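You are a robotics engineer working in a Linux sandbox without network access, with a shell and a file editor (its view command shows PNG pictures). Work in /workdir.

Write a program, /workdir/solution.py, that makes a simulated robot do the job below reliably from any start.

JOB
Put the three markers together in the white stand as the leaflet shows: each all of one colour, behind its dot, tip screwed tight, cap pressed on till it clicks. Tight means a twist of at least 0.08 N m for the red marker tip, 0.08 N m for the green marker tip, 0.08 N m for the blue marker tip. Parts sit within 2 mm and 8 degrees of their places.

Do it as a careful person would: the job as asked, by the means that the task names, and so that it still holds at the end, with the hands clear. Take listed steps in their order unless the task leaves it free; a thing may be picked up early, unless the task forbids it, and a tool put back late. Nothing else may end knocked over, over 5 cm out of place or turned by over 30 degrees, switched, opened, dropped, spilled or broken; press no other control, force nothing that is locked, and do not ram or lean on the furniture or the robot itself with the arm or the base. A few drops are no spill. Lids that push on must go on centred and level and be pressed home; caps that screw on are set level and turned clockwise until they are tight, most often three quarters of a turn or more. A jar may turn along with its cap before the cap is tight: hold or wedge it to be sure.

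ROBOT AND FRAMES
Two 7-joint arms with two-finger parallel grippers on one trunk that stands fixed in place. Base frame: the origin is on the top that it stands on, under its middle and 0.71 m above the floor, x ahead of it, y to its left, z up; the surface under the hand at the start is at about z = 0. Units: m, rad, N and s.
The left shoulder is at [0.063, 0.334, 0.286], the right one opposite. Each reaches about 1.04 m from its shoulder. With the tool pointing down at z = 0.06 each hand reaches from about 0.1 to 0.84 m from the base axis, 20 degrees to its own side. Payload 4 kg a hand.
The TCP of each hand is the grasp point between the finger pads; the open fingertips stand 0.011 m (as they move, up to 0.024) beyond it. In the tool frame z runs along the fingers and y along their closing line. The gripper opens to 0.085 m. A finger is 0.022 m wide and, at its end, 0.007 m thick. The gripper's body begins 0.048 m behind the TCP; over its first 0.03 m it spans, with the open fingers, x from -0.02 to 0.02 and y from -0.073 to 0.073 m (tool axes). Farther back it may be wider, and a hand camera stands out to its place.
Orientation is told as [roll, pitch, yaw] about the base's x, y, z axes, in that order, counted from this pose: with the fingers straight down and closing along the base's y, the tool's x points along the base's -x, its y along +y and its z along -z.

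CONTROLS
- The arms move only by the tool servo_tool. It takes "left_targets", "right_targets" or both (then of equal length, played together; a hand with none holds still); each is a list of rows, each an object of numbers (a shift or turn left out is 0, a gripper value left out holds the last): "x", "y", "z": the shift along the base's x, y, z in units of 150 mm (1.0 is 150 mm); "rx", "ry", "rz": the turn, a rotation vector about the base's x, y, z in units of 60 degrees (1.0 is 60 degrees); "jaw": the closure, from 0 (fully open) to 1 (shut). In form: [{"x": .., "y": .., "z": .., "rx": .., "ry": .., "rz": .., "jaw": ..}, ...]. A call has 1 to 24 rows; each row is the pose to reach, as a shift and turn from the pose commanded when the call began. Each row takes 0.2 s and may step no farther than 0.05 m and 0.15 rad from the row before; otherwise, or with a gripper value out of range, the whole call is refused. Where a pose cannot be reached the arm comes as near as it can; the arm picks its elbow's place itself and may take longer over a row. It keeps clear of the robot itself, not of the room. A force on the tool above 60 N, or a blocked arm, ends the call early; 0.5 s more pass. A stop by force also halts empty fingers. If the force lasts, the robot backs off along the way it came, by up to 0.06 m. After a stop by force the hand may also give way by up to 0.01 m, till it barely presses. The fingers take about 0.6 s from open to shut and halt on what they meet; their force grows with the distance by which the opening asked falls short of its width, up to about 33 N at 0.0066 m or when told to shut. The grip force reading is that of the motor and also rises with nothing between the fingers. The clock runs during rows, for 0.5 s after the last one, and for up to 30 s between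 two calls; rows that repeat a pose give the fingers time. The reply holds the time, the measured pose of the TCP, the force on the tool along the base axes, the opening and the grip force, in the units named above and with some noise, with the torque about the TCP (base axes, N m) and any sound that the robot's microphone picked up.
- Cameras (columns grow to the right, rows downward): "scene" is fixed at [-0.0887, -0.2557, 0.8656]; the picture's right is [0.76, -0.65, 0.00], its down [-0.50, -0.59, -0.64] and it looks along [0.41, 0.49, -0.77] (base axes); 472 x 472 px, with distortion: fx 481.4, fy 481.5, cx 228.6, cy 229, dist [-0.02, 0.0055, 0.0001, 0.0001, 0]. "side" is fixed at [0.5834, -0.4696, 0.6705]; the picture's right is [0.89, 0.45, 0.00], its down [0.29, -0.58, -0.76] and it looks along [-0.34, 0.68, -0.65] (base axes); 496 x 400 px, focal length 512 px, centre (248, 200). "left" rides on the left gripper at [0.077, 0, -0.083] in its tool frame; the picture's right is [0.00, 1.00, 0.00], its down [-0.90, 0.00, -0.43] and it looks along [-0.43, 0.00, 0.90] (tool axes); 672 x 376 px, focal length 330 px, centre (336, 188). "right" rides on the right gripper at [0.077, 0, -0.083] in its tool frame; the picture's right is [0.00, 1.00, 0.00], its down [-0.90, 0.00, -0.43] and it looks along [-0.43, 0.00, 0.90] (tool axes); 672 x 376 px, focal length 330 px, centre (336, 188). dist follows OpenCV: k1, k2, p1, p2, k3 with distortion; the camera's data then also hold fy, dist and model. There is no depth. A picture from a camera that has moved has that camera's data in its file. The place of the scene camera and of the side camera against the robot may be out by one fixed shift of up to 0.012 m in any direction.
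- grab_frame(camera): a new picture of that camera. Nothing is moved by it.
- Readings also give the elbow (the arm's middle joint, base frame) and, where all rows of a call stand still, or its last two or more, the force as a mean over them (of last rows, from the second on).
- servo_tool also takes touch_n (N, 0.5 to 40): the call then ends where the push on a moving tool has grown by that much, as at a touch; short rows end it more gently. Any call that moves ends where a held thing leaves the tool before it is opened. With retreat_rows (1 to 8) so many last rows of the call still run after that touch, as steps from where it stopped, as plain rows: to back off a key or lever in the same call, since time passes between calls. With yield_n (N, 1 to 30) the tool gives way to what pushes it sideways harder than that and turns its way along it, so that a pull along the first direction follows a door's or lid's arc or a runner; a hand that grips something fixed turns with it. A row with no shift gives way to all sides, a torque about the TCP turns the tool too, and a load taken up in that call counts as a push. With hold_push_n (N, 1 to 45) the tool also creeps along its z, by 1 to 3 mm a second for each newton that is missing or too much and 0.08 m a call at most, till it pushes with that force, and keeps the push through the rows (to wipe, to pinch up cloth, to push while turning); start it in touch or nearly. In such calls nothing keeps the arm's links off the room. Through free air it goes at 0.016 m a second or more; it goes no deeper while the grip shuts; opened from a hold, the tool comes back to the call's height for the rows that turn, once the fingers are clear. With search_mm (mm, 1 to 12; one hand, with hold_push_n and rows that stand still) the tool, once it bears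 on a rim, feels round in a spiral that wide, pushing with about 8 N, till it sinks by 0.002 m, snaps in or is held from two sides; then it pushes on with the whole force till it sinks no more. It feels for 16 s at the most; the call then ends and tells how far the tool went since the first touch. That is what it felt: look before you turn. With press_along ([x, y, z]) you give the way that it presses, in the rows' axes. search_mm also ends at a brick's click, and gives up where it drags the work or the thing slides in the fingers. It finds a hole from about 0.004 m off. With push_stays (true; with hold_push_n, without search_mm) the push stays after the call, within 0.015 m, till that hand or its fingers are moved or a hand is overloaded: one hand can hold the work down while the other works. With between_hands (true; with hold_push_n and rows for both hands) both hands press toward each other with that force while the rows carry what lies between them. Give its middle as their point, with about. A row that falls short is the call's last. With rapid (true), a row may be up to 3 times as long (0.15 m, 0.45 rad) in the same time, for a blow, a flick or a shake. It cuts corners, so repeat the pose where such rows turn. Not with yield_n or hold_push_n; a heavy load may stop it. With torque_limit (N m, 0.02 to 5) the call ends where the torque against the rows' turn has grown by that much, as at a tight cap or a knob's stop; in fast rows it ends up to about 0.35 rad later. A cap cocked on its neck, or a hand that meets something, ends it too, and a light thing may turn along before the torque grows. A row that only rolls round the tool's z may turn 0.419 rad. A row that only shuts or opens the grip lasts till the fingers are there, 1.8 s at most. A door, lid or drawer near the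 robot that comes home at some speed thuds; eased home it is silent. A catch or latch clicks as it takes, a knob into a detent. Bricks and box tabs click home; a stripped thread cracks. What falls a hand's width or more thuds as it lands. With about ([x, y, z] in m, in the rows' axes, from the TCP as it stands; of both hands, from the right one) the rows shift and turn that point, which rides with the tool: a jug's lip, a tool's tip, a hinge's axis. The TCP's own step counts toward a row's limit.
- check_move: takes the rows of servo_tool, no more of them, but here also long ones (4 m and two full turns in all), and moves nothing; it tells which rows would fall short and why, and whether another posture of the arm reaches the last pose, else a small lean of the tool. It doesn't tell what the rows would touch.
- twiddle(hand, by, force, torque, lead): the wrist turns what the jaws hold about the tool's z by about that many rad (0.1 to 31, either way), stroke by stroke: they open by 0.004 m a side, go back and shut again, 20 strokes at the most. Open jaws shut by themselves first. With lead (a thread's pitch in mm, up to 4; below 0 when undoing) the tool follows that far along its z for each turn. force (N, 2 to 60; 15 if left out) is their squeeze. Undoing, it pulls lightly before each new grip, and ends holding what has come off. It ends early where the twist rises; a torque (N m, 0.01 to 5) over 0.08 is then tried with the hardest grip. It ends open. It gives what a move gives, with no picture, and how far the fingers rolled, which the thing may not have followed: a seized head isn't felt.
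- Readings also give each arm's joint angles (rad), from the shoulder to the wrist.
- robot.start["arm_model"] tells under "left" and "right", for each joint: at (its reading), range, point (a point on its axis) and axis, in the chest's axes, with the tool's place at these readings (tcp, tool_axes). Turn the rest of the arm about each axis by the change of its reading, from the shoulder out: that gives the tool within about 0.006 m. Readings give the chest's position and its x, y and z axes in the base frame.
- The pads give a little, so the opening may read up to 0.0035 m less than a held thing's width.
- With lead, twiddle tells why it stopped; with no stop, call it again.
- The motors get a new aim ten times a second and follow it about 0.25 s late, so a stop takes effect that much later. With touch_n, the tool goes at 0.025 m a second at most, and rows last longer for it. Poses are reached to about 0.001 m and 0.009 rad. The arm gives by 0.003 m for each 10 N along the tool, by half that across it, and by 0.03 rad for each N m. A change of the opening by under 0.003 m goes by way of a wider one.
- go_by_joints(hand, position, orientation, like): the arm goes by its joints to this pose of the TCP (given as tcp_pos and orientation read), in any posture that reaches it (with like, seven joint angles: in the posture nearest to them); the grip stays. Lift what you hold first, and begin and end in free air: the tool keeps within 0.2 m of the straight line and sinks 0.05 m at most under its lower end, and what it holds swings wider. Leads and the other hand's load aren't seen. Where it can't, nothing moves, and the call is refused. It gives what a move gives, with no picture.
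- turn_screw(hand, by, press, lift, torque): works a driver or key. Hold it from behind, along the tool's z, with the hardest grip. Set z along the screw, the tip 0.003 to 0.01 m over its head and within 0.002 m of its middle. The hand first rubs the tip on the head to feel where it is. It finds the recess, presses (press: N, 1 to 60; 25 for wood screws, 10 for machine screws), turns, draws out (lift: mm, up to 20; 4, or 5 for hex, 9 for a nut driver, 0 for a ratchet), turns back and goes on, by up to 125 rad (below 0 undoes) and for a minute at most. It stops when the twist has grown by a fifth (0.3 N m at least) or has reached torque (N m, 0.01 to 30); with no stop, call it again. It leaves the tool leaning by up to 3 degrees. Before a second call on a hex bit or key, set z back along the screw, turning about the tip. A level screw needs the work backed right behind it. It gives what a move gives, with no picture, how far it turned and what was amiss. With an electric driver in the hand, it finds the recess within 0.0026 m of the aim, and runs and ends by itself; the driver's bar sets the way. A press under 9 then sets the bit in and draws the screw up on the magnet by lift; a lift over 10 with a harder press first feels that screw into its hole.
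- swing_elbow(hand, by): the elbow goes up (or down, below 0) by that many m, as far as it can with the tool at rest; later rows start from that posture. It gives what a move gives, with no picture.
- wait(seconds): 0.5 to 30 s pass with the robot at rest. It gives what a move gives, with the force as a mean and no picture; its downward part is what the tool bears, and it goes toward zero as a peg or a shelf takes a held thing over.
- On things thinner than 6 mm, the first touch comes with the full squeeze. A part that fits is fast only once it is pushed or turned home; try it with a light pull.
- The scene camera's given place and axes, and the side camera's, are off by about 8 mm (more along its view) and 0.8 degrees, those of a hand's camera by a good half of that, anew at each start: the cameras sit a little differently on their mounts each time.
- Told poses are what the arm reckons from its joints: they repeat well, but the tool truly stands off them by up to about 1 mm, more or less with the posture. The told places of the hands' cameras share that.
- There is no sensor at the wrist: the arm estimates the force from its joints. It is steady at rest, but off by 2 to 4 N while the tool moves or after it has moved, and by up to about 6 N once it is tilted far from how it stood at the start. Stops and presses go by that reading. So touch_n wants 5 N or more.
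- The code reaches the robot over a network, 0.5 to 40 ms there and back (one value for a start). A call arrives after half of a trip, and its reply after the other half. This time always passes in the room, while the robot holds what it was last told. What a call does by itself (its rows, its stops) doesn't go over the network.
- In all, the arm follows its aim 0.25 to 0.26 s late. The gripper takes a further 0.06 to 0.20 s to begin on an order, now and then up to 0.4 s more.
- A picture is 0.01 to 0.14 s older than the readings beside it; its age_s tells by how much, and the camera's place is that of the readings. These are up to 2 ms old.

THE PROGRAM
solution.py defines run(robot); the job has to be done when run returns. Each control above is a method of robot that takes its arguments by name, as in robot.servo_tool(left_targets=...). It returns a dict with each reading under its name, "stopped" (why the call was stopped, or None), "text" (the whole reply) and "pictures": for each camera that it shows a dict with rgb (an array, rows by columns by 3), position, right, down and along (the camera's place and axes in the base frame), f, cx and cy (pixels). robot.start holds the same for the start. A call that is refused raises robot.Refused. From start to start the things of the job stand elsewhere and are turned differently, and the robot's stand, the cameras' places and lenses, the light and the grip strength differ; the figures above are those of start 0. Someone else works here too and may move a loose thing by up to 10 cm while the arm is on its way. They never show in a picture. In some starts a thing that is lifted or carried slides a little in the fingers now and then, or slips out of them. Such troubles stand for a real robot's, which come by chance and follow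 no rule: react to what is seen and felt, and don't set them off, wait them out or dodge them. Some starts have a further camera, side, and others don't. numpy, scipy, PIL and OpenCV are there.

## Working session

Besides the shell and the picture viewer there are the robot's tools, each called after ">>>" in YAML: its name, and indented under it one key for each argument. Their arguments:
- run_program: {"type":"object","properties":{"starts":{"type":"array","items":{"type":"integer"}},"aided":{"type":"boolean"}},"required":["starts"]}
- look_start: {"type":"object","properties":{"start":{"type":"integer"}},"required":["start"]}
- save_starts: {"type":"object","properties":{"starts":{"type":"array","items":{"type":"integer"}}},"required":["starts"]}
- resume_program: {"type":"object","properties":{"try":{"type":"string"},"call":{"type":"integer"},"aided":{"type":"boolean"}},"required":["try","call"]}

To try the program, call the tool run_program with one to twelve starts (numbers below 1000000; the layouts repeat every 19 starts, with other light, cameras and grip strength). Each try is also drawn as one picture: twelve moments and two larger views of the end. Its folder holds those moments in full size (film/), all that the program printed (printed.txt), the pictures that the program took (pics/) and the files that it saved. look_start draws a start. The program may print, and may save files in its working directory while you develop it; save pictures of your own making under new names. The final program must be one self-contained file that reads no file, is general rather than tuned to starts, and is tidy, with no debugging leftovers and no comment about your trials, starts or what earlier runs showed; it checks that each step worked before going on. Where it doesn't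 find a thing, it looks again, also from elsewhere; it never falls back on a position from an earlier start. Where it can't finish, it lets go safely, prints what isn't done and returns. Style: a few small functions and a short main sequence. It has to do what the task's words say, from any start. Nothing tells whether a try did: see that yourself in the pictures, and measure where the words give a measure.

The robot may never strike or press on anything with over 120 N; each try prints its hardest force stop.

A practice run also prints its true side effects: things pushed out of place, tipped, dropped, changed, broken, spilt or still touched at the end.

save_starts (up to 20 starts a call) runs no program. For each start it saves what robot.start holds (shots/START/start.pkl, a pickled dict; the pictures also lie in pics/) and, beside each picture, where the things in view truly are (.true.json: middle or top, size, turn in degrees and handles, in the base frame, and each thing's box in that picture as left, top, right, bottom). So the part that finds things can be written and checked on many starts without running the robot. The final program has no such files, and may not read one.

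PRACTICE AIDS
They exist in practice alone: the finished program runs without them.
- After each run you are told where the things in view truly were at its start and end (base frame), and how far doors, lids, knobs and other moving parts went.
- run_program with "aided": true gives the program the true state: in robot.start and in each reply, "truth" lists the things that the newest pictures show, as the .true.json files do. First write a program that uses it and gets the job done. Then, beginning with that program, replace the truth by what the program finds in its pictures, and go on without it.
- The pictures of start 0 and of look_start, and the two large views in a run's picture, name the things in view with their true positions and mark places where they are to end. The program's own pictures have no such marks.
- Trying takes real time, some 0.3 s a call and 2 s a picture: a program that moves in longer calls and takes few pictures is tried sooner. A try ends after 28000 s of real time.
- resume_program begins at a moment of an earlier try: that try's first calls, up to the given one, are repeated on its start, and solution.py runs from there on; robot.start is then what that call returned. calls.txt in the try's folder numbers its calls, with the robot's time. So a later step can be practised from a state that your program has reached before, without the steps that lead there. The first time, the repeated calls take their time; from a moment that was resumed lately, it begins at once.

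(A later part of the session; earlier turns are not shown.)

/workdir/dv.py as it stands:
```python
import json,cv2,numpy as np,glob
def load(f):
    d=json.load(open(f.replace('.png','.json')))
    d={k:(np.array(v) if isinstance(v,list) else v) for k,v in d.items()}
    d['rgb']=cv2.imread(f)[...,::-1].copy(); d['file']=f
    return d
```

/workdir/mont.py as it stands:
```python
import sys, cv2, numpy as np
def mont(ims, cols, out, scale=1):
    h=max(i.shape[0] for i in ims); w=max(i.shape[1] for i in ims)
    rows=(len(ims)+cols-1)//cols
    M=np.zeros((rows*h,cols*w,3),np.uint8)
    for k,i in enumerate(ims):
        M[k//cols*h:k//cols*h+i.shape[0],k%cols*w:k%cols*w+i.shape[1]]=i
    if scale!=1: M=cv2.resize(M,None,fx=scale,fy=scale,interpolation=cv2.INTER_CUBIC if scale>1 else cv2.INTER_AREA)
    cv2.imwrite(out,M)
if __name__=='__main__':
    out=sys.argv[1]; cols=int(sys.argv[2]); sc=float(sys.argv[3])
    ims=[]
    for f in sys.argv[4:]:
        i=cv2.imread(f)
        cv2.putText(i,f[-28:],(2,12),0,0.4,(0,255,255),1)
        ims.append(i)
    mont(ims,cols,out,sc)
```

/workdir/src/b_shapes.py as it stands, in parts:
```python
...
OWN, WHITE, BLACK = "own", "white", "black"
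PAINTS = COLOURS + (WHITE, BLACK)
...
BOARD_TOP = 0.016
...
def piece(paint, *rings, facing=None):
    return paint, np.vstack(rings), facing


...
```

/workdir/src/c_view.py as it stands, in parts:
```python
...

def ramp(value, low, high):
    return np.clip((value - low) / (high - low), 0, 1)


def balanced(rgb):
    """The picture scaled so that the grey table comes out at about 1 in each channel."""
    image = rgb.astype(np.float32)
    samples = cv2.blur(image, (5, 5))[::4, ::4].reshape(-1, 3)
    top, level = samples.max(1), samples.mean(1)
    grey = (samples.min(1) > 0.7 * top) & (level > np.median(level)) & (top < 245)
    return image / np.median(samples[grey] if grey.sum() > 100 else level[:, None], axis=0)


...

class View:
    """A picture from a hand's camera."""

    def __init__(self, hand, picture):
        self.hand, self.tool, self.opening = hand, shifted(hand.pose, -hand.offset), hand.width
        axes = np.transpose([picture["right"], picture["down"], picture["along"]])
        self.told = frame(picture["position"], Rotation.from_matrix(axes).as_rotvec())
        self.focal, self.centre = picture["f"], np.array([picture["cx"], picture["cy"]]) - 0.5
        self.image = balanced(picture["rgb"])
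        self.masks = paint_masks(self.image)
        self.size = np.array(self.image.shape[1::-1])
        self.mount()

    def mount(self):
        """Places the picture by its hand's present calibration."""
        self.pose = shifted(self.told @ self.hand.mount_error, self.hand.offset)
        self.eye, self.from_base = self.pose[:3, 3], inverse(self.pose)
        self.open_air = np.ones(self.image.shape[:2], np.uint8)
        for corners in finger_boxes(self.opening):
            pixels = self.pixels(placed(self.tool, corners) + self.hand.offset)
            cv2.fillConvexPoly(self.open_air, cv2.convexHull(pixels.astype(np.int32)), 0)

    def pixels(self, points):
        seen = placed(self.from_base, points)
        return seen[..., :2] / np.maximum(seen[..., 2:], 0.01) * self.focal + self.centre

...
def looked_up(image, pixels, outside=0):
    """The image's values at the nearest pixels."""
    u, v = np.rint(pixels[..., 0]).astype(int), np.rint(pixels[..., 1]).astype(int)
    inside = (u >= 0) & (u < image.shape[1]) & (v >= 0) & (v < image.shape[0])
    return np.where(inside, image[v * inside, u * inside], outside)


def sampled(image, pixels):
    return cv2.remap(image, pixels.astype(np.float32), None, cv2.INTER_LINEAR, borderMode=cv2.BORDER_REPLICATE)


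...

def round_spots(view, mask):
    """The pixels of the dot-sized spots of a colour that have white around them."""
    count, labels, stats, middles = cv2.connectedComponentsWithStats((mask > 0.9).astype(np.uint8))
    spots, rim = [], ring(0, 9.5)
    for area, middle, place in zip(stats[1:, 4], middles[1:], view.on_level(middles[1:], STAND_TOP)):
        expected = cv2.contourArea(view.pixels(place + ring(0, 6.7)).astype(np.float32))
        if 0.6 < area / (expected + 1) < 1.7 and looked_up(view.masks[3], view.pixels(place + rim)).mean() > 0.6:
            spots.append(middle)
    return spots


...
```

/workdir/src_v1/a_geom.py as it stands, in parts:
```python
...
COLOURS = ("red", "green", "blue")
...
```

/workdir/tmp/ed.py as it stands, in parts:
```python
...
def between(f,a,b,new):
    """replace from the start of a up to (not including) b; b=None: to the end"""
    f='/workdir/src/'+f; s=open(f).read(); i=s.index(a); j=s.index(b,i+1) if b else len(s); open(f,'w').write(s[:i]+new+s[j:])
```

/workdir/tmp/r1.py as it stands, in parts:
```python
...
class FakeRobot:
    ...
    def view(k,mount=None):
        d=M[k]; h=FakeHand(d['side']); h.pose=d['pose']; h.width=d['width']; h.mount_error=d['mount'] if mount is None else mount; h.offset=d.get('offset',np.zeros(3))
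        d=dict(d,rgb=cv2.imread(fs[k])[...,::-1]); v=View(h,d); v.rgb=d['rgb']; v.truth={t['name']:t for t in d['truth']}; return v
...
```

```bash
cd /workdir && cat src/p_plan.py src/s_skills.py src/w_main.py src/dev.py
```

```text
# ---------------------------------------------------------------- choosing a hand, a grip and a goal

GRIP_HEIGHT = {"barrel": 0.085, "cartridge": 0.095, "tip": 0.0285, "cap": 0.036}
STRAIGHT_UP_TO = {"barrel": 0.088, "cartridge": 0.087, "tip": 0.0155, "cap": 0.038}
YAWS = np.arange(24) * 15 * DEG
DETOUR_COST = 8


@dataclass
class Plan:
    cost: float
    hand: Hand
    part: Thing
    grip: np.ndarray  # the tool's pose in the part's frame
    goal: np.ndarray  # the part's pose in the frame of its seat if the plan is final, else in the base frame
    final: bool

    def goal_pose(self, scene):
        return scene.seat(self.part) @ self.goal if self.final else self.goal


def opening_for(part):
    return 2 * RADIUS[part.kind] + 0.009


def top_grip(part):
    return frame(UP * GRIP_HEIGHT[part.kind]) @ FINGERS_DOWN


def ranked_plans(scene, part, spins, grips, goals, costs, final):
    """The best plans for each hand, out of all pairs of a grip (with its spin about the part) and a goal."""
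    origin = scene.seat(part) if final else np.eye(4)
    picks, puts = part.pose @ spins @ grips, origin @ goals @ grips[:, None]
    hands = [hand for hand in scene.hands if hand.load] or scene.hands
    totals = []
    for hand in hands:
        rolls = hand.roll(picks)[:, None]
        turning = 0.25 * np.abs(hand.roll(puts) - rolls) + 0.1 * np.abs(rolls - hand.roll(hand.pose))
        totals.append(costs + (not hand.load) * hand.strain(picks)[:, None] + hand.strain(puts) + turning + hand.parked)
    worth = np.min(totals, axis=0) < UNWORKABLE
    crowding = np.zeros(worth.shape)
    crowding[worth] = scene.crowding(puts[worth], hand_skin(opening_for(part)), part, *scene.marker(part.colour) * final)
    plans = []
    for hand, total in zip(hands, totals + crowding + np.random.uniform(0, 0.5 * part.tries + 0.01, worth.shape)):
        for grip in np.argsort(total.min(1))[:5]:
            plans += [Plan(total[grip, goal], hand, part, spins[grip] @ grips[grip], goals[goal] @ inverse(spins[grip]), final)
                      for goal in np.argsort(total[grip])[[0, 3]] if total[grip, goal] < UNWORKABLE]
    return plans


def top_grip_costs(scene, part):
    return scene.crowding(part.pose @ spun(YAWS) @ top_grip(part), hand_skin(opening_for(part)), part)


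def final_plans(scene, part):
    """Plans that take an upright part to its seat, with the camera and a barrel's label toward the dots."""
    costs = top_grip_costs(scene, part)[:, None] + 0.75 * (1 - np.cos(YAWS))
    if part.kind == "barrel":
        twist = np.subtract.outer(np.arange(24), np.arange(24))
        costs += 3 * (twist != 0) + UNWORKABLE * (twist % 6 != 0)
    return ranked_plans(scene, part, spun(YAWS), np.tile(top_grip(part), (24, 1, 1)), spun(YAWS), costs, True)


def side_grips(scene, part):
    """The best grip for each spin about a part and each pitch against its axis: spins, grips and costs."""
    ways = box(np.r_[-150:-29:15, 30:151:15] * DEG, np.arange(0, part.size, 0.006), np.arange(0.010, 0.036, 0.003))
    grips = np.array([frame(UP * height, (0, pitch, 0)) @ FINGERS_DOWN @ frame(-UP * back) for pitch, height, back in ways])
    line = box([0], [0], np.arange(MM, STRAIGHT_UP_TO[part.kind], MM))
    if part.kind == "barrel":
        line = np.vstack([box((-0.008, 0.008), [0], np.arange(0.003, 0.018, MM)), line])
    x, _, z = np.moveaxis(placed(inverse(grips), line), -1, 0)
    bite = (np.abs(x) < 0.010) * (z > -0.012) * ramp(z, 0.023, 0.017)
    sound = (bite.sum(1) > 4) & ~((np.abs(x) < 0.035) & (z < -0.035)).any(1)
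    on_foot = (part.kind == "barrel") & (bite[:, line[:, 2] < 0.021].sum(1) > 0)
    skin = hand_skin(opening_for(part))
    can_stand = (placed(grips, skin)[..., 2].min(1) > 0.003) & (np.abs(ways[:, 0]) < 61 * DEG)
    weakness = 25 / np.maximum(bite.sum(1), 1) + 20 * np.abs(ways[:, 1] - part.size / 2)
    level = np.arctan2(part.pose[2, 1], part.pose[2, 0])
    rolls = np.arange(-165, 181, 15) if abs(part.pose[2, 2]) > 0.7 else (0, 180, -20, 20, 160, -160, -40, 40, 140, -140)
    best = []
    for roll, spin in zip(rolls, spun(level + np.array(rolls) * DEG)):
        picks = part.pose @ spin @ grips
        usable = sound & ~(on_foot & (roll % 180 != 0)) & (picks[:, 2, 2] < -0.45) & (picks[:, 2, 3] > 0.015)
        costs = np.full(len(grips), 2.0 * UNWORKABLE)
        costs[usable] = scene.crowding(picks[usable], skin, part) + weakness[usable] + 3 * abs(np.sin(roll * DEG))
        for pitch in np.unique(ways[:, 0]):
            number = np.argmin(costs + DETOUR_COST * ~can_stand + UNWORKABLE * 9 * (ways[:, 0] != pitch))
            strain = min(hand.strain(picks[number]) for hand in scene.hands)
            best.append((costs[number] + strain + DETOUR_COST * ~can_stand[number], spin, grips[number], costs[number]))
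    return map(np.array, zip(*[entry[1:] for entry in sorted(best, key=lambda entry: entry[0])[:16]]))


def free_goals(scene, part):
    """Poses for a part, upright or lying, on bare table near it, and their costs."""
    taken = (np.nan_to_num(scene.clutter, nan=1) > 0.3) | (scene.obstacles(0.015, part) > 0)
    room = cv2.distanceTransform(np.uint8(~taken), cv2.DIST_L2, 5) * CELL
    spots = box(np.arange(0.16, 0.56, 0.035), np.arange(-0.45, 0.46, 0.035), [0])
    spots = spots[np.min([length(spots[:, :2] - hand.shoulder[:2]) for hand in scene.hands], axis=0) > 0.27]
    rooms = room[cells_of(spots)]
    costs = 3 * length(spots - part.middle * (1, 1, 0)) + 0.06 / (rooms + MM) + UNWORKABLE * (rooms < 0.025)
    goals = []
    for number, yaw in itertools.product(np.argsort(costs)[:24], YAWS[::2]):
        goals.append((frame(spots[number], UP * yaw), costs[number] + DETOUR_COST))
        cost = costs[number] + 2 * DETOUR_COST + UNWORKABLE * (rooms[number] < part.size / 2 + 0.012)
        goals += [(lying_pose(part, spots[number], yaw) @ spin, cost) for spin in spun((0, np.pi))]
    return map(np.array, zip(*goals))


def aside_plans(scene, part):
    """Plans that set a part down in the clear, upright if that can be done."""
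    holder = next((hand for hand in scene.hands if hand.load is part), None)
    if holder:
        grip = inverse(holder.load_in_tool)
        spins = spun([np.arctan2(-grip[0, 1], grip[1, 1])])
        grips, costs = inverse(spins) @ grip, np.zeros(1)
    else:
        spins, grips, costs = side_grips(scene, part)
        if is_upright(part.pose):
            spins, grips = np.r_[spins, spun(YAWS)], np.r_[grips, np.tile(top_grip(part), (24, 1, 1))]
            costs = np.r_[costs, top_grip_costs(scene, part)]
    goals, goal_costs = free_goals(scene, part)
    return ranked_plans(scene, part, spins, grips, goals, costs[:, None] + goal_costs, False)


def best_plan(scene, parts, final=True):
    """The cheapest plan for any of the parts that the arm says it can follow."""
    plans = [plan for part in parts if final and is_upright(part.pose) for plan in final_plans(scene, part)]
    if min((plan.cost for plan in plans), default=UNWORKABLE) > 2 * DETOUR_COST:
        plans += [plan for part in parts for plan in aside_plans(scene, part)]
    for plan in sorted(plans, key=lambda plan: plan.cost)[:30]:
        scene.call(plan.hand)
        pick, put = plan.part.pose @ plan.grip, plan.goal_pose(scene) @ plan.grip
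        over_pick, over_put = raised(pick, 0.2), raised(shifted(put, UP * 0.12), 0.2)
        fetching = [] if plan.hand.load else [over_pick, pick]
        if plan.hand.can_follow(raised(plan.hand.pose, 0.2), *fetching, over_pick, over_put, put):
            return plan
    for part in parts:
        part.tries += 1
    raise Trouble(f"no way was found to move the {parts[0]}")


# ---------------------------------------------------------------- handling one part

# Above the goal: where a part may first touch, where the hand aims, and up to where it counts as in.
DEPTHS = {"barrel": (0.018, -0.002, 0.009), "cartridge": (0.077, 0.008, 0.03), "tip": (0.021, 0.001, 0.008),
          "cap": (0.034, -0.008, 0.008), "table": (BOARD_TOP, -0.0015, 0.02)}
THREAD_PITCH = 2
THREAD_DEPTH = 0.005
TIGHT_TORQUE = 0.16
STROKE_START = 255 * DEG


def approach(scene, plan):
    """Looks at the part from just above, and tells whether it lies as the plan has it."""
    hand, part = plan.hand, plan.part
    planned = part.pose @ plan.grip
    travel(scene, hand, shifted(planned, UP * 0.08), opening_for(part))
    views, trial = [hand.look()], part.at(part.pose, part.sunk_to)
    if settle(views, trial, scene.things(part), (4, 4, 0.7, 2, 2, 5)) < 0.3:
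        part.lost = True
        return False
    part.pose = straightened(trial.pose, 0.7 * part.size) if tilt_of(trial.pose) < 3 * DEG else trial.pose
    change = inverse(planned) @ part.pose @ plan.grip
    return length(change[:3, 3]) < 0.005 and length(turn_of(change)) < 10 * DEG


def pick_up(plan):
    hand, part = plan.hand, plan.part
    pick = part.pose @ plan.grip
    hand.go_exactly(shifted(pick, UP * 0.042))
    part.lost = True
    if hand.lower(pick[2, 3])["stopped"] and hand.pose[2, 3] > pick[2, 3] + 0.003:
        raise Trouble(f"the fingers met something at the {part}")
    hand.grip(0)
    if abs(hand.width - 2 * RADIUS[part.kind]) > 0.004:
        raise Trouble(f"the fingers missed the {part}")
    hand.load, hand.load_in_tool = part, inverse(plan.grip)
    part.lost, part.sunk_to, part.screwed = False, -1.0, 0.0
    hand.move(shifted(hand.pose, UP * 0.03), step=0.015)


def check_hold(hand):
    if hand.width < RADIUS[hand.load.kind]:
        raise Trouble(f"the {hand.load} slipped out of the fingers")


def see_load(scene, hand, views):
    """Finds how the part sits in the fingers, where it may have slid or swung. Tells whether it shows."""
    part, others = hand.load, scene.things(hand.load)
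    closing, pads = hand.pose[:3, 1], placed(hand.pose, UP * 0.015)
    best, best_score = None, 0.3
    for slide, swing in itertools.product((0, 0.009), (0, -14 * DEG, 14 * DEG)):
        trial = part.at(frame(pads - UP * slide, closing * swing) @ frame(-pads) @ part.pose)
        axes = np.transpose([np.cross(closing, trial.pose[:3, 2]), closing, trial.pose[:3, 2]])
        fit(views, [trial], (3, 0.7, 5, 0.5, 5, 10 if part.kind == "barrel" else 0.1), others, axes, (14, 8, 5, 3, 2, 2))
        score = likeness(views, trial, others)[0]
        if score > best_score + 0.03:
            best, best_score = trial, score
        if best_score > 0.65:
            break
    if best:
        part.pose, hand.load_in_tool = best.pose, inverse(hand.pose) @ best.pose
    return best is not None


def see_seat(scene, part, views):
    """Finds the stand, and the marker that the part goes on, as this hand's camera has them."""
    if not follow_stand(scene, views):
        follow_stand(scene, views_around(scene, scene.stand.pose[:3, 3], (90, 270)))
        return False
    if marker := [thing for thing in scene.marker(part.colour) if thing in scene.things()]:
        fit(views, marker, (1.5, 1.5, 0.2, 0.3, 0.3, 0.1), scene.things(*marker), reaches=(5, 3, 2))
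    return True


def put(scene, plan):
    """Lowers the held part to its goal by touch and lets go. Returns the reply of the last move down."""
    hand, part = plan.hand, plan.part
    first_touch, aim, slack = DEPTHS[part.kind if plan.final else "table"]
    for _ in range(4):
        travel(scene, hand, shifted(plan.goal_pose(scene) @ inverse(hand.load_in_tool), UP * (first_touch + 0.07)))
        views = [hand.look()]
        check_hold(hand)
        if not see_load(scene, hand, views) and plan.final:
            raise Trouble(f"the {part} does not show in the fingers")
        if plan.final and not see_seat(scene, part, views):
            continue
        goal = plan.goal_pose(scene)
        tool = goal @ inverse(hand.load_in_tool)
        hand.go_exactly(shifted(tool, UP * (first_touch + 0.005)))
        reply = hand.lower(tool[2, 3] + aim, 12 if plan.final and part.kind == "cap" else 8)
        check_hold(hand)
        if hand.pose[2, 3] < tool[2, 3] + slack:
            hand.load, part.pose = None, shifted(goal, UP * (not plan.final) * max(0, hand.pose[2, 3] - tool[2, 3]))
            hand.grip(opening_for(part))
            return reply
        hand.rise(tool[2, 3] + first_touch + 0.02)
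    raise Trouble(f"the {part} did not go in")


def tighten(scene, hand, tip):
    """Screws on the tip that the open fingers stand around."""
    spot = scene.seat(tip)[:3, 3] + UP * (GRIP_HEIGHT["tip"] + THREAD_DEPTH)
    hand.go_exactly(tool_pose(spot, hand.bearing(tool_pose(spot)) + STROKE_START))
    for _ in range(4):
        reply = hand.use("twiddle", by=25, force=15, lead=THREAD_PITCH, torque=TIGHT_TORQUE)
        tip.screwed += reply["fingers rolled"]
        if "torque" in (reply["stopped"] or "") and reply["fingers rolled"] < 0.4:
            break
    else:
        raise Trouble(f"the {tip} did not get tight")
    if tip.screwed < 0.7 * THREAD_DEPTH / (THREAD_PITCH * MM) * 2 * np.pi:
        hand.use("twiddle", by=-tip.screwed - 2, force=15, lead=-THREAD_PITCH)
        tip.screwed = 0.0
        raise Trouble(f"the {tip} jammed on its thread")


def press_home(scene, hand, cap):
    """Presses on a cap with the shut fingertips."""
    top = scene.seat(cap)[:3, 3] + UP * (cap.size + fingertips(0))
    hand.rise(top[2] + 0.015)
    hand.grip(0)
    hand.go_exactly(tool_pose(top + UP * 0.015, tool_yaw(hand.pose)))
    hand.lower(top[2] - 0.015, 25)


def rests_on_seat(scene, part):
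    offset = part.pose[:3, 3] - scene.seat(part)[:3, 3]
    return is_upright(part.pose) and length(offset[:2]) < 0.005 and -0.004 < offset[2] < DEPTHS[part.kind][2] + 0.002


def fasten(scene, hand, part, clicked=False):
    """Finishes a part that rests on its seat, with the hand at it, and takes the hand away."""
    if part.kind == "tip":
        tighten(scene, hand, part)
    elif part.kind == "cap" and not clicked:
        press_home(scene, hand, part)
    part.done, part.sunk_to = True, SUNK_TO[part.kind]
    scene.move_stand(scene.stand.pose)
    hand.rise(hand.pose[2, 3] + 0.05)


def move_part(scene, parts, final):
    """Puts one of the parts in its place if that is asked for and can be done, else sets it in the clear."""
    for part in parts:
        if final and rests_on_seat(scene, part):
            hand, part.tries = scene.nearest_hand(part.middle), part.tries + 1
            travel(scene, hand, hand.rolled_at((*part.pose[:2, 3], 0.21), 180), opening_for(part))
            return fasten(scene, hand, part)
    plan = best_plan(scene, parts, final)
    plan.part.tries += 1
    if approach(scene, plan):
        pick_up(plan)
        reply = put(scene, plan)
        if plan.final:
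            fasten(scene, plan.hand, plan.part, clicked="snap" in reply["text"])
        else:
            plan.hand.rise(plan.hand.pose[2, 3] + 0.05)


def recover(scene):
    """After trouble: sets down what a hand still holds, and takes the hand up."""
    for hand in scene.hands:
        if not hand.parked:
            hand.note(hand.robot.wait(seconds=0.5))
            part = hand.load
            if part and hand.width > RADIUS[part.kind]:
                hand.rise(hand.pose[2, 3] + 0.02)
                put(scene, best_plan(scene, [part], final=False))
            elif part:
                hand.load, part.lost = None, True
            hand.grip(max(hand.width, 0.035))
            hand.rise(0.2)


def inspect(scene, kind):
    """Looks at the markers from two sides, and takes back each new part that is missing or stands too high."""
    views = views_around(scene, scene.stand.middle, (90, 270))
    follow_stand(scene, views)
    for colour in COLOURS:
        for part in scene.marker(colour)[-1:]:
            if part.kind == kind:
                part.done = seen_at_seat(scene, views, part) and part.pose[2, 3] < SEAT_HEIGHT[kind] + 0.003
    notice_changes(scene, views)


# ---------------------------------------------------------------- the job

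MOST_ATTEMPTS = 70
MOST_SECONDS = 1300


def attempt(scene, action, *arguments):
    """Does one thing and tells whether it went through; if not, says why and makes the hands safe."""
    for number, step in enumerate((lambda: action(scene, *arguments), *[lambda: recover(scene)] * 3)):
        try:
            step()
            return number == 0
        except (Trouble, scene.hands[0].robot.Refused) as trouble:
            print(trouble)
    raise Trouble("the hands could not get clear")


def due_parts(scene):
    """The parts that the leaflet's earliest open step still needs."""
    due = [part for part in scene.parts if scene.is_due(part)]
    return [part for part in due if part.kind == due[0].kind]


def assemble(scene):
    """Finds what is lost and stands up what lies, then takes the leaflet's steps in their order."""
    if not any(attempt(scene, survey) for _ in range(3)):
        raise Trouble("the table could not be surveyed")
    for _ in range(MOST_ATTEMPTS):
        loose = [part for part in scene.parts if not part.done and part.tries < MOST_TRIES]
        due = due_parts(scene)
        if not due or max(hand.time for hand in scene.hands) > MOST_SECONDS:
            return
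        if lost := [part for part in loose if part.lost]:
            attempt(scene, find_again, lost[0])
        elif fallen := [part for part in loose if not is_upright(part.pose)]:
            attempt(scene, move_part, fallen, False)
        elif attempt(scene, move_part, due, True) and all(part.done for part in due):
            attempt(scene, inspect, due[0].kind)


def withdraw(scene):
    """Sets down whatever is still held, and parks both hands."""
    for hand in scene.hands:
        if hand.load:
            hand.lower(0.02)
            hand.load = None
            hand.grip(hand.width + 0.01)
        hand.park()


def run(robot):
    scene = Scene(robot)
    for stage in (assemble, withdraw):
        try:
            stage(scene)
        except (Trouble, robot.Refused) as trouble:
            print(trouble)
    missing = [str(part) for part in scene.parts if not part.done]
    print("Not done: " + ", ".join(missing) if missing else "All three markers are put together.")

# DEV
import pickle, time
_meta=[]; _truth={}
_NAMES={'barrel':'marker barrel','cartridge':'ink cartridge','tip':'marker tip','cap':'marker cap'}
np.set_printoptions(precision=4,suppress=True,linewidth=200)
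def dlog(*a):
    with open('log.txt','a') as f: print(*a,file=f)
def _cmp(th):
    if th.pose is None: return f'{th}: none'
    t=_truth.get('marker stand' if th.kind=='stand' else f'{th.colour} {_NAMES[th.kind]}')
    mid=placed(th.pose,(-0.0065,0,-0.013)) if th.kind=='stand' else th.middle
    s=f'{th}: at {np.round(mid*1000,1)} tilt {tilt_of(th.pose)/DEG:.1f} yaw {np.arctan2(th.pose[1,0],th.pose[0,0])/DEG:.0f}'+(' LOST' if th.lost else '')
    if t: s+=f" | err {np.round((mid-t['centre'])*1000,1)} true tilt {t['tilt']} yaw {wrapped((t['yaw']+90)*DEG)/DEG:.0f}"+('' if t in _truth.get('_now',[]) else ' (old)')
    return s
def dev_wrap(robot):
    for name in ('servo_tool','twiddle','swing_elbow','go_by_joints','check_move'):
        def make(name,f):
            def g(**kw):
                h=kw.get('hand') or ('left' if 'left_targets' in kw else 'right')
                try: r=f(**kw)
                except Exception as e:
                    dlog('      . REFUSED',name,h,e); raise
                extra=[l[:230].replace('the force on the tool changed by as much as was asked; the commanded pose now lies on the row\'s line, as far along as the tool got','TOUCH') for l in r['text'].split('\n') if not l.startswith(('left_','right_','chest','time_s','right joints','left joints'))]
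                opts={k:v for k,v in kw.items() if not k.endswith('targets') and k!='hand'}
                if name=='check_move': dlog('      . check',h,extra)
                else: dlog('      .',name.replace('servo_tool','mv'),h[0],r['time_s'],r[h+'_tcp_pos'],[round(a/DEG) for a in r[h+'_orientation']],'F',r[h+'_wrist_force'],'w',r[h+'_grip_width'],'j',*[round(j,1) for j in r[h+'_joint angles']],'ez',round(r[h+'_elbow'][2],2),opts or '',extra or '')
                return r
            return g
        setattr(robot,name,make(name,getattr(robot,name)))
    grab=robot.grab_frame
    def grab_frame(**kw):
        r=grab(**kw); _truth.update({t['name']:t for t in r.get('truth',[])}); _truth['_now']=r.get('truth',[]); return r
    robot.grab_frame=grab_frame
    init=View.__init__
    def view_init(self,hand,picture):
        init(self,hand,picture); self.number=len(_meta)
        _meta.append(dict({k:v for k,v in picture.items() if k!='rgb'},side=hand.side,pose=hand.pose,width=hand.width,mount=hand.mount_error,offset=hand.offset,time=hand.time,truth=_truth.get('_now',[]),
            things=[(t.kind,t.colour,t.pose,t.sunk_to,t.lost,t.done) for t in ([_S[0].stand]+_S[0].parts if _S else [])]))
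        pickle.dump(_meta,open('meta.pkl','wb')); dlog('      . view',self.number)
    View.__init__=view_init
_S=[]
def _hook(name,after,before=None):
    f=globals()[name]
    def g(*a,**k):
        if before: before(*a,**k)
        t=time.process_time()
        try: r=f(*a,**k)
        except Trouble as e:
            dlog('  !!',name,e); raise
        s=after(r,*a,**k)
        if s is not None: dlog(f'  {name} ({time.process_time()-t:.1f}s)',s)
        return r
    globals()[name]=g
def _lk(scene,views,th):
    s,n=likeness(views,th,scene.things(th)); return f' lk {s:.2f}/{n:.1f}'
def _plan(p,scene,*a,**k):
    pick=p.part.pose@p.grip; put=p.goal_pose(scene)@p.grip
    return f"{p.part} try {p.part.tries} cost {p.cost:.1f} {p.hand.side} final={p.final} pick{pick[:3,3]} roll {p.hand.roll(pick)/DEG:.0f} lean {length(tool_lean(pick))/DEG:.0f} gz {p.grip[2,3]:.3f} put{put[:3,3]} roll {p.hand.roll(put)/DEG:.0f} lean {length(tool_lean(put))/DEG:.0f} goaltilt {tilt_of(p.goal)/DEG:.0f}"
def _survey(r,sc):
    pickle.dump((sc.heights,sc.clutter),open('maps.pkl','wb')); return '\n    '+'\n    '.join(map(_cmp,[sc.stand]+sc.parts))
_last={}
_hook('settle',lambda r,*a,**k:_last.update(settle=r))
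_hook('survey',_survey,lambda sc:_S.append(sc))
_hook('best_plan',_plan)
_hook('approach',lambda r,sc,p:f"{r} {_cmp(p.part)} lk {_last['settle']:.2f}")
_hook('see_load',lambda r,sc,h,v:f'{r} '+_cmp(h.load)+_lk(sc,v,h.load)+f' in tool {np.round(h.load_in_tool[:3,3]*1000,1)} axis {np.round(h.load_in_tool[:3,2],3)}')
_hook('see_seat',lambda r,sc,p,v:f'{r} '+' ; '.join(_cmp(t)+_lk(sc,v,t) for t in [sc.stand]+sc.marker(p.colour)[:1]))
_hook('seen_at_seat',lambda r,sc,v,p:f'{r} {_cmp(p)}'+_lk(sc,v,p)+f' off {np.round((p.pose[:3,3]-sc.seat(p)[:3,3])*1000,1) if p.pose is not None else 0}')
_hook('find_again',lambda r,sc,p:_cmp(p))
_hook('notice_changes',lambda r,sc,v:str([str(p) for p in sc.parts if p.lost]))
_hook('put',lambda r,sc,p:f'{p.part} released')
_hook('pick_up',lambda r,p:None)
_hook('tighten',lambda r,*a:'ok')
_hook('press_home',lambda r,*a:'ok')
_hook('recover',lambda r,*a:'ok')
_hook('inspect',lambda r,sc,k:'done: '+str(sum(p.done for p in sc.parts)))
_run=run
def run(robot):
    dev_wrap(robot); _run(robot); print('time',max(h.time for h in _S[0].hands),'views',len(_meta),'tries',[p.tries for p in _S[0].parts])
```

```bash
cd /workdir && cat tmp/r5.py tmp/ed.py tmp/r1.py && grep -n "view.image\|\.masks" src/*.py lab.py | cut -c1-200 && OMP_NUM_THREADS=1 ./py tmp/r5.py runs/012_start5; free -m
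```

```text
# replay of the whole survey computation
exec(open('tmp/r1.py').read().split("if __name__")[0])
import resource
def rss(): return resource.getrusage(resource.RUSAGE_SELF).ru_maxrss//1024
def survey_views(folder):
    M,view=load(folder)
    V=[view(k,np.eye(4)) for k in range(28)]; T={}
    sc=Scene(FakeRobot(0))
    for W in (V[:14],V[14:]):
        for v in W: v.hand.offset=np.zeros(3); v.mount()
        e,pose=calibrate(W)
        if sc.stand.pose is None: sc.stand.pose=shifted(pose,UP*(STAND_TOP-pose[2,3]))
        for v in W: v.hand.mount_error=e; v.hand.offset=sc.stand.pose[:3,3]-pose[:3,3]; v.mount(); T.update(v.truth)
    return sc,V,T
if __name__=='__main__':
  for folder in sys.argv[1:]:
    sc,V,T=survey_views(folder); print(rss(),flush=True)
    W=[V[k] for k in (0,2,4,6,14,16,18,20,10,11,12,13,24,25,26,27)]
    _s=search
    def search(views,part,*a):
        t=time.time(); _s(views,part,*a); print('  ',part,a[-1],f'{time.time()-t:.1f}s',rss(),err(part,T),'' if part.lost else round(likeness(views,part,a[0])[0],2),flush=True)
    recognise.__globals__['search']=search
    recognise(sc,W)
    t=time.time(); C=clutter_map(V,sc.things()); print('clutter',time.time()-t,rss(),flush=True)
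    D=[DepthPicture(V[k],V[k+1]) for k in (0,2,4,6,8,14,16,18,20,22)]; print('depth',time.time()-t,rss(),flush=True)
    H=height_map(D,sc.things()); print('heights',time.time()-t,rss(),flush=True)
    recognise.__globals__['search']=_s
def sub(f,a,b):
    f='/workdir/src/'+f; s=open(f).read(); assert s.count(a)==1,(f,s.count(a),a); open(f,'w').write(s.replace(a,b))
def between(f,a,b,new):
    """replace from the start of a up to (not including) b; b=None: to the end"""
    f='/workdir/src/'+f; s=open(f).read(); i=s.index(a); j=s.index(b,i+1) if b else len(s); open(f,'w').write(s[:i]+new+s[j:])
# replay of the survey's recognition
from lab import *
class FakeRobot:
    class Refused(Exception): pass
    def __init__(s,n): s.start=pickle.load(open(f'/workdir/shots/{n%19}/start.pkl','rb'))
NM={'barrel':'marker barrel','cartridge':'ink cartridge','tip':'marker tip','cap':'marker cap'}
def scene_at(M,k,s=0):
    sc=Scene(FakeRobot(s))
    for t,(kind,col,pose,sunk,lost,done) in zip([sc.stand]+sc.parts,M[k]['things']): t.pose,t.sunk_to,t.lost,t.done=pose,sunk,lost,done
    return sc
def load(folder,upto=None):
    M=pickle.load(open(folder+'/meta.pkl','rb')); fs=[f for f in sorted(glob.glob(folder+'/pics/*.png'),key=lambda f:int(os.path.basename(f).split('_')[0])) if not os.path.basename(f).startswith('000_')]
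    fs=fs[-len(M):] if len(fs)>=len(M) else fs
    def view(k,mount=None):
        d=M[k]; h=FakeHand(d['side']); h.pose=d['pose']; h.width=d['width']; h.mount_error=d['mount'] if mount is None else mount; h.offset=d.get('offset',np.zeros(3))
        d=dict(d,rgb=cv2.imread(fs[k])[...,::-1]); v=View(h,d); v.rgb=d['rgb']; v.truth={t['name']:t for t in d['truth']}; return v
    return M,view
def err(p,T):
    t=T.get(f'{p.colour} {NM[p.kind]}')
    return 'LOST' if p.lost else f"{np.round((p.middle-t['centre'])*1000,1) if t else None} tilt {tilt_of(p.pose)/DEG:.0f}"
if __name__=='__main__':
  for folder in sys.argv[1:]:
    M,view=load(folder); mounts={d['side']:d['mount'] for d in M[28:]}
    V=[view(k,mounts.get(M[k]['side'])) for k in range(28)]; T={}
    for v in V: T.update(v.truth)
    sc=Scene(FakeRobot(0)); sc.stand.pose=M[28]['things'][0][2]
    W=[V[k] for k in (0,2,4,6,14,16,18,20,10,11,12,13,24,25,26,27)]
    t=time.time(); recognise(sc,W); print(folder,time.time()-t)
    for p in sc.parts: print('  ',p,err(p,T),'' if p.lost else np.round(likeness(W,p,sc.things(p)),2))
src/c_view.py:34:        self.masks = paint_masks(self.image)
src/c_view.py:79:        if 0.6 < area / (expected + 1) < 1.7 and looked_up(view.masks[3], view.pixels(place + rim)).mean() > 0.6:
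src/c_view.py:86:    for pixels in itertools.product(*(round_spots(view, mask) for mask in view.masks[:3])):
src/d_fit.py:55:    colours = sampled(view.image, lines)
src/d_fit.py:56:    mask = sum((edges[:, 7:] == paint) * sampled(view.masks[paint], lines) for paint in np.unique(edges[:, 7]).astype(int))
src/d_fit.py:109:            area_hits += [view.masks[piece[1]][picture == number + 1] for number, piece in enumerate(own)]
src/e_search.py:43:    mask = np.where(cv2.dilate(same, np.ones((5, 5))), 0.2, view.masks[PAINTS.index(colour)])
src/f_map.py:24:            pictures.append(cv2.warpPerspective(np.uint8(np.sqrt(view.image / 2).clip(0, 1) * 255), warp, size))
src/f_map.py:57:        grey = cv2.GaussianBlur(view.image.mean(2), (0, 0), 0.7)
src/f_map.py:59:        busy = cv2.dilate(np.maximum(ramp(contrast, 0.08, 0.2), ramp(view.masks[3], 0.9, 0.6)), np.ones((3, 3)))
src/o_look.py:109:        seen = np.mean([looked_up(view.masks[PAINTS.index(WHITE)] * view.open_air, view.pixels(top)) for view in views]) > 0.6
lab.py:32:    im=cv2.resize((np.clip(view.image*0.62,0,1)**0.85*255).astype(np.uint8)[...,::-1],None,fx=scale,fy=scale,interpolation=cv2.INTER_CUBIC)
374
   red barrel 0.62 2.6s 393 [ 0.1 -1.1 -1.1] tilt 0 0.87
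   green barrel 0.62 5.0s 393 [ 0.9  0.  -1.3] tilt 91 0.64
   blue barrel 0.62 4.5s 393 [ 1.  -0.6 -1.1] tilt 90 0.7
   red cartridge 0.62 1.7s 393 [-0.  -0.9 -0.2] tilt 1 0.91
   green cartridge 0.62 1.1s 393 [ 0.2 -0.7 -0.4] tilt 1 0.89
   blue cartridge 0.62 2.5s 393 [ 0.1 -1.  -0.3] tilt 1 0.68
   red cap 0.62 2.1s 393 [-0.1 -1.3 -0.3] tilt 1 0.75
   green cap 0.62 1.1s 393 [ 0.  -0.9 -0.9] tilt 0 0.82
   blue cap 0.62 2.5s 393 [-0.1 -1.  -0.3] tilt 0 0.64
   red tip 0.62 1.9s 393 [-0.2 -0.9 -0.6] tilt 0 0.83
   green tip 0.62 1.0s 393 [-0.1 -1.  -1.1] tilt 0 0.73
   blue tip 0.62 1.1s 393 [-0.1 -1.2 -1.1] tilt 0 0.74
clutter 0.7958736419677734 399
depth 2.6769113540649414 540
heights 2.9838831424713135 540
               total        used        free      shared  buff/cache   available
Mem:            3984         374        3497          13         335        3610
Swap:              0           0           0
```

```bash
cd /workdir && cp -r src src_v2 && cat > tmp/e1.py <<'EOF'
from tmp.ed import *
between('c_view.py','def balanced(rgb):','class View:','''def white_balance(rgb):
    """The gains that bring the grey table to about 1 in each channel."""
    samples = cv2.blur(np.float32(rgb), (5, 5))[::4, ::4].reshape(-1, 3)
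    top, level = samples.max(1), samples.mean(1)
    grey = (samples.min(1) > 0.7 * top) & (level > np.median(level)) & (top < 245)
    return 1 / np.median(samples[grey] if grey.sum() > 100 else level[:, None], axis=0)


def paint_masks(image):
    """For each paint, how much each pixel looks like it, from 0 to FULL."""
    r, g, b = cv2.split(cv2.GaussianBlur(image, (0, 0), 0.8))
    top, least = np.maximum.reduce([r, g, b]), np.minimum.reduce([r, g, b])
    tints = np.minimum([r - g, g - (r + b) / 2, b - 1.5 * g + r / 2], [r - 2 * g + b, g - b, 2 * b - 1.6 * r])
    plain = ramp((top - least) / (top + 0.15), 0.38, 0.24)
    masks = [*ramp(tints / (top + 0.08), 0.07, 0.22), plain * ramp(top, 0.35, 0.6), plain * ramp(top, 0.8, 0.55)]
    return {paint: np.uint8(np.rint(mask * FULL)) for paint, mask in zip(PAINTS, masks)}


''')
sub('c_view.py','''def ramp(value, low, high):''','''FULL = np.float32(255)


def ramp(value, low, high):''')
sub('c_view.py','''        self.image = balanced(picture["rgb"])
        self.masks = paint_masks(self.image)
        self.size = np.array(self.image.shape[1::-1])
''','''        self.rgb, self.gains = np.ascontiguousarray(picture["rgb"]), white_balance(picture["rgb"])
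        self.masks = paint_masks(self.rgb * self.gains)
        self.size = np.array(self.rgb.shape[1::-1])
''')
sub('c_view.py','np.ones(self.image.shape[:2], np.uint8)','np.ones(self.rgb.shape[:2], np.uint8)')
sub('c_view.py','''def round_spots(view, mask):''','''def round_spots(view, colour):''')
sub('c_view.py','(mask > 0.9).astype(np.uint8)','np.uint8(view.masks[colour] > 0.9 * FULL)')
sub('c_view.py','looked_up(view.masks[3], view.pixels(place + rim)).mean() > 0.6:','looked_up(view.masks[WHITE], view.pixels(place + rim)).mean() > 0.6 * FULL:')
sub('c_view.py','round_spots(view, mask) for mask in view.masks[:3]','round_spots(view, colour) for colour in COLOURS')
sub('d_fit.py','colours = sampled(view.image, lines)','colours = sampled(view.rgb, lines) * view.gains')
sub('d_fit.py','''    mask = sum((edges[:, 7:] == paint) * sampled(view.masks[paint], lines) for paint in np.unique(edges[:, 7]).astype(int))''',
'''    mask = sum((edges[:, 7:] == paint) / FULL * sampled(view.masks[PAINTS[paint]], lines) for paint in set(map(int, edges[:, 7])))''')
sub('d_fit.py','view.masks[piece[1]][picture == number + 1] for','view.masks[PAINTS[piece[1]]][picture == number + 1] / FULL for')
sub('e_search.py','view.masks[PAINTS.index(colour)])','view.masks[colour] / FULL)')
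sub('f_map.py','np.sqrt(view.image / 2)','np.sqrt(view.rgb * view.gains / 2)')
sub('f_map.py','view.image.mean(2)','(view.rgb * view.gains).mean(2)')
sub('f_map.py','ramp(view.masks[3], 0.9, 0.6)','ramp(view.masks[WHITE] / FULL, 0.9, 0.6)')
sub('o_look.py','''        seen = np.mean([looked_up(view.masks[PAINTS.index(WHITE)] * view.open_air, view.pixels(top)) for view in views]) > 0.6''',
'''        seen = np.mean([looked_up(view.masks[WHITE] * view.open_air, view.pixels(top)) for view in views]) > 0.6 * FULL''')
# insertion force
sub('s_skills.py','''# Above the goal: where a part may first touch, where the hand aims, and up to where it counts as in.
DEPTHS = {"barrel": (0.018, -0.002, 0.009), "cartridge": (0.077, 0.008, 0.03), "tip": (0.021, 0.001, 0.008),
          "cap": (0.034, -0.008, 0.008), "table": (BOARD_TOP, -0.0015, 0.02)}
''','''# Above the goal: where a part may first touch, where the hand aims, and up to where it counts as in.
DEPTHS = {"barrel": (0.018, -0.002, 0.009), "cartridge": (0.077, 0.008, 0.03), "tip": (0.021, 0.001, 0.008),
          "cap": (0.034, -0.008, 0.008), "table": (BOARD_TOP, -0.0015, 0.02)}
PUSH = {"barrel": 14, "cartridge": 8, "tip": 8, "cap": 12, "table": 8}
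''')
sub('s_skills.py','''    first_touch, aim, slack = DEPTHS[part.kind if plan.final else "table"]
''','''    job = part.kind if plan.final else "table"
    first_touch, aim, slack = DEPTHS[job]
''')
sub('s_skills.py','12 if plan.final and part.kind == "cap" else 8','PUSH[job]')
EOF
./py tmp/e1.py; sed -i 's/view.image\*0.62/view.rgb*view.gains*0.62/' lab.py; sh build.sh;  OMP_NUM_THREADS=1 ./py tmp/r5.py runs/012_start5; grep -n "barrel" runs/012_start6/log.txt | cut -c1-260 | head -40
```

```text
1516 solution.py
200
   red barrel 0.62 3.1s 213 [ 0.  -1.1 -1.1] tilt 0 0.87
   green barrel 0.62 7.7s 213 [ 0.9  0.  -1.3] tilt 91 0.64
   blue barrel 0.62 6.6s 213 [ 1.  -0.6 -1.1] tilt 90 0.7
   red cartridge 0.62 1.6s 213 [-0.  -0.9 -0.2] tilt 1 0.91
   green cartridge 0.62 1.0s 213 [ 0.1 -0.8 -0.5] tilt 0 0.9
   blue cartridge 0.62 2.8s 213 [ 0.1 -1.  -0.3] tilt 1 0.68
   red cap 0.62 1.9s 213 [-0.1 -1.3 -0.3] tilt 1 0.75
   green cap 0.62 0.8s 213 [-0.  -0.9 -0.9] tilt 0 0.82
   blue cap 0.62 2.6s 213 [-0.1 -1.  -0.2] tilt 0 0.64
   red tip 0.62 1.9s 213 [-0.2 -0.9 -0.6] tilt 0 0.83
   green tip 0.62 1.2s 213 [-0.2 -1.  -1.2] tilt 0 0.74
   blue tip 0.62 1.3s 213 [-0.1 -1.2 -1.1] tilt 0 0.74
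clutter 0.9271423816680908 220
depth 2.933776617050171 360
heights 3.2318437099456787 360
65:    red barrel: at [503.5 108.8  48.2] tilt 0.2 yaw 24 | err [ 1.5 -0.2 -0.8] true tilt 0 yaw 25
66:    green barrel: at [280.6 181.3  48.8] tilt 0.2 yaw 169 | err [ 1.6 -0.7 -0.2] true tilt 0 yaw 169
67:    blue barrel: at [329.4 160.5  48.4] tilt 0.2 yaw 113 | err [ 1.4 -0.5 -0.6] true tilt 0 yaw 113
78:  best_plan (0.2s) green barrel try 0 cost 1.4 right final=True pick[0.2807 0.1812 0.0851] roll 102 lean 0 gz 0.085 put[0.2997 0.0013 0.109 ] roll 304 lean 0 goaltilt 0
82:  approach (0.2s) True green barrel: at [280.7 181.7  48.2] tilt 0.0 yaw 172 | err [ 1.7 -0.3 -0.8] true tilt 0 yaw 169 lk 0.72
91:  see_load (0.0s) True green barrel: at [299.2   1.9 160.1] tilt 0.5 yaw -5 | err [ 1.2 -0.1  0.1] true tilt 1 yaw -3 lk 0.89/1.0 in tool [ 0.5  0.6 85.3] axis [-0.003 -0.006 -1.   ]
99:  put (0.2s) green barrel released
104:  best_plan (0.1s) red barrel try 0 cost 1.7 left final=True pick[0.5035 0.1086 0.0846] roll 112 lean 0 gz 0.085 put[0.3017 0.0592 0.109 ] roll 107 lean 0 goaltilt 0
109:  approach (0.2s) True red barrel: at [502.9 108.9  48.1] tilt 0.0 yaw 24 | err [ 0.9 -0.1 -0.9] true tilt 0 yaw 25 lk 0.91
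117:  see_load (0.0s) True red barrel: at [302.6  59.5 164.1] tilt 0.3 yaw -1 | err [ 0.6 -0.5  0.1] true tilt 0 yaw 0 lk 0.97/1.0 in tool [ 0.2 -0.2 84.8] axis [ 0.001 -0.003 -1.   ]
124:  put (0.2s) red barrel released
127:  best_plan (0.0s) blue barrel try 0 cost 1.7 left final=True pick[0.3294 0.1605 0.0848] roll 206 lean 0 gz 0.085 put[ 0.2992 -0.0567  0.109 ] roll 117 lean 0 goaltilt 0
131:  approach (0.2s) True blue barrel: at [329.4 160.7  48. ] tilt 0.0 yaw 111 | err [ 1.4 -0.3 -1. ] true tilt 0 yaw 113 lk 0.81
142:  see_load (0.0s) True blue barrel: at [300.3 -55.5 161.4] tilt 0.1 yaw -1 | err [ 1.3 -0.5  0.4] true tilt 0 yaw 0 lk 0.95/1.0 in tool [-0.5 -0.7 84. ] axis [-0.004  0.001 -1.   ]
152:  see_load (0.0s) True blue barrel: at [298.9 -56.3 161.1] tilt 0.4 yaw -1 | err [ 0.9 -0.3  0.1] true tilt 0 yaw 0 lk 0.94/1.0 in tool [-0.8 -0.9 84. ] axis [-0.004  0.002 -1.   ]
161:  see_load (0.0s) True blue barrel: at [299.  -56.9 161. ] tilt 0.4 yaw -1 | err [ 1.  -0.9  0. ] true tilt 0 yaw 0 lk 0.95/1.0 in tool [-0.7 -0.7 84.1] axis [-0.003  0.    -1.   ]
171:  see_load (0.0s) True blue barrel: at [298.9 -56.2 161.2] tilt 0.1 yaw -1 | err [ 0.9 -0.2  0.2] true tilt 0 yaw 0 lk 0.96/1.0 in tool [-0.7 -0.6 83.9] axis [ 0.002  0.    -1.   ]
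176:  !! put the blue barrel did not go in
179:  best_plan (0.1s) blue barrel try 1 cost 10.2 left final=False pick[ 0.2986 -0.0568  0.1668] roll 117 lean 0 gz 0.084 put[0.4748 0.3192 0.0839] roll 122 lean 0 goaltilt 0
184:  see_load (0.0s) True blue barrel: at [474.9 319.2 135. ] tilt 0.3 yaw 60 | err [ 0.9  0.2 -0. ] true tilt 0 yaw 62 lk 0.86/1.0 in tool [-0.2 -0.3 83.9] axis [-0.002  0.003 -1.   ]
188:  put (0.1s) blue barrel released
193:  best_plan (0.0s) blue barrel try 1 cost 0.7 left final=True pick[0.475 0.32  0.085] roll 122 lean 0 gz 0.085 put[ 0.2993 -0.0565  0.109 ] roll 117 lean 0 goaltilt 0
197:  approach (0.2s) True blue barrel: at [475.4 320.8  48.1] tilt 0.0 yaw 60 | err [ 1.4 -0.2 -0.9] true tilt 0 yaw 62 lk 0.83
209:  see_load (0.0s) True blue barrel: at [299.7 -56.7 162.3] tilt 0.2 yaw -0 | err [ 0.7 -0.7  0.3] true tilt 0 yaw 1 lk 0.95/1.0 in tool [ 0.2 -0.2 84.3] axis [ 0.005 -0.004 -1.   ]
214:  put (0.1s) blue barrel released
221:  seen_at_seat (0.0s) True red barrel: at [301.6  59.4  70.5] tilt 0.0 yaw -1 | err [ 1.6  0.4 -2.5] true tilt 0 yaw 0 lk 0.89/1.0 off [-0.1  0.2 -2.2]
222:  seen_at_seat (0.0s) True green barrel: at [300.6   1.4  70.7] tilt 0.0 yaw -1 | err [ 1.6  0.4 -2.3] true tilt 0 yaw 0 lk 0.70/1.0 off [ 0.1  0.1 -1.9]
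223:  seen_at_seat (0.0s) True blue barrel: at [299.4 -56.7  70.2] tilt 0.1 yaw -1 | err [ 1.4  0.3 -2.8] true tilt 0 yaw 0 lk 0.79/1.0 off [ 0.  -0.  -2.4]
241:  see_seat (0.1s) True stand: at [293.6   1.3  29. ] tilt 0.0 yaw -1 | err [ 0.6 -0.7  0. ] true tilt 0 yaw -1 lk 0.97/1.0 ; blue barrel: at [299.  -56.8  72.6] tilt 0.0 yaw -1 | err [ 1.   0.2 -0.4] true tilt 0 yaw 0 lk 0.79/1.0
262:  see_seat (0.1s) True stand: at [293.9   1.4  29. ] tilt 0.0 yaw -1 | err [ 0.9 -0.6  0. ] true tilt 0 yaw -1 lk 0.97/1.0 ; green barrel: at [300.2   1.1  72.6] tilt 0.0 yaw -1 | err [ 1.2  0.1 -0.4] true tilt 0 yaw 0 lk 0.84/1.0
284:  see_seat (0.1s) True stand: at [294.2   1.4  29. ] tilt 0.0 yaw -1 | err [ 1.2 -0.6  0. ] true tilt 0 yaw -1 lk 0.97/1.0 ; red barrel: at [301.8  59.3  72.6] tilt 0.0 yaw -1 | err [ 1.8  0.3 -0.4] true tilt 0 yaw 0 lk 0.79/1.0
317:  see_seat (0.1s) True stand: at [293.9   1.2  29. ] tilt 0.0 yaw -1 | err [ 0.9 -0.8  0. ] true tilt 0 yaw -1 lk 0.96/1.0 ; red barrel: at [301.6  59.6  72.7] tilt 0.1 yaw -1 | err [ 1.6  0.6 -0.3] true tilt 0 yaw 0 lk 0.80/1.0
343:  see_seat (0.1s) True stand: at [293.8   1.6  29. ] tilt 0.0 yaw -1 | err [ 0.8 -0.4  0. ] true tilt 0 yaw -1 lk 0.94/1.0 ; blue barrel: at [299.1 -56.3  72.6] tilt 0.1 yaw -1 | err [ 1.1  0.7 -0.4] true tilt 0 yaw 0 lk 0.57/1.0
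368:  see_seat (0.1s) True stand: at [293.7   1.7  29. ] tilt 0.0 yaw -2 | err [ 0.7 -0.3  0. ] true tilt 0 yaw -1 lk 0.95/1.0 ; green barrel: at [300.3   0.8  72.7] tilt 0.1 yaw -2 | err [ 1.3 -0.2 -0.3] true tilt 0 yaw -1 lk 0.73/1.0
404:  see_seat (0.1s) True stand: at [293.3   1.7  29. ] tilt 0.0 yaw -1 | err [ 0.3 -0.3  0. ] true tilt 0 yaw -1 lk 0.95/1.0 ; green barrel: at [299.8   1.5  72.6] tilt 0.0 yaw -1 | err [ 0.8  0.5 -0.4] true tilt 0 yaw -1 lk 0.12/0.5
426:  see_seat (0.1s) True stand: at [293.6   1.7  29. ] tilt 0.0 yaw -1 | err [ 0.6 -0.3  0. ] true tilt 0 yaw -1 lk 0.95/1.0 ; red barrel: at [301.6  59.6  72.7] tilt 0.1 yaw -1 | err [ 1.6  0.6 -0.3] true tilt 0 yaw -3 lk 0.69/0.6
450:  see_seat (0.1s) True stand: at [293.5   1.5  29. ] tilt 0.0 yaw -1 | err [ 0.5 -0.5  0. ] true tilt 0 yaw -1 lk 0.97/1.0 ; blue barrel: at [298.5 -56.4  72.7] tilt 0.0 yaw -1 | err [ 1.5 -0.4 -0.3] true tilt 0 yaw -1 lk 0.75/0.5
```

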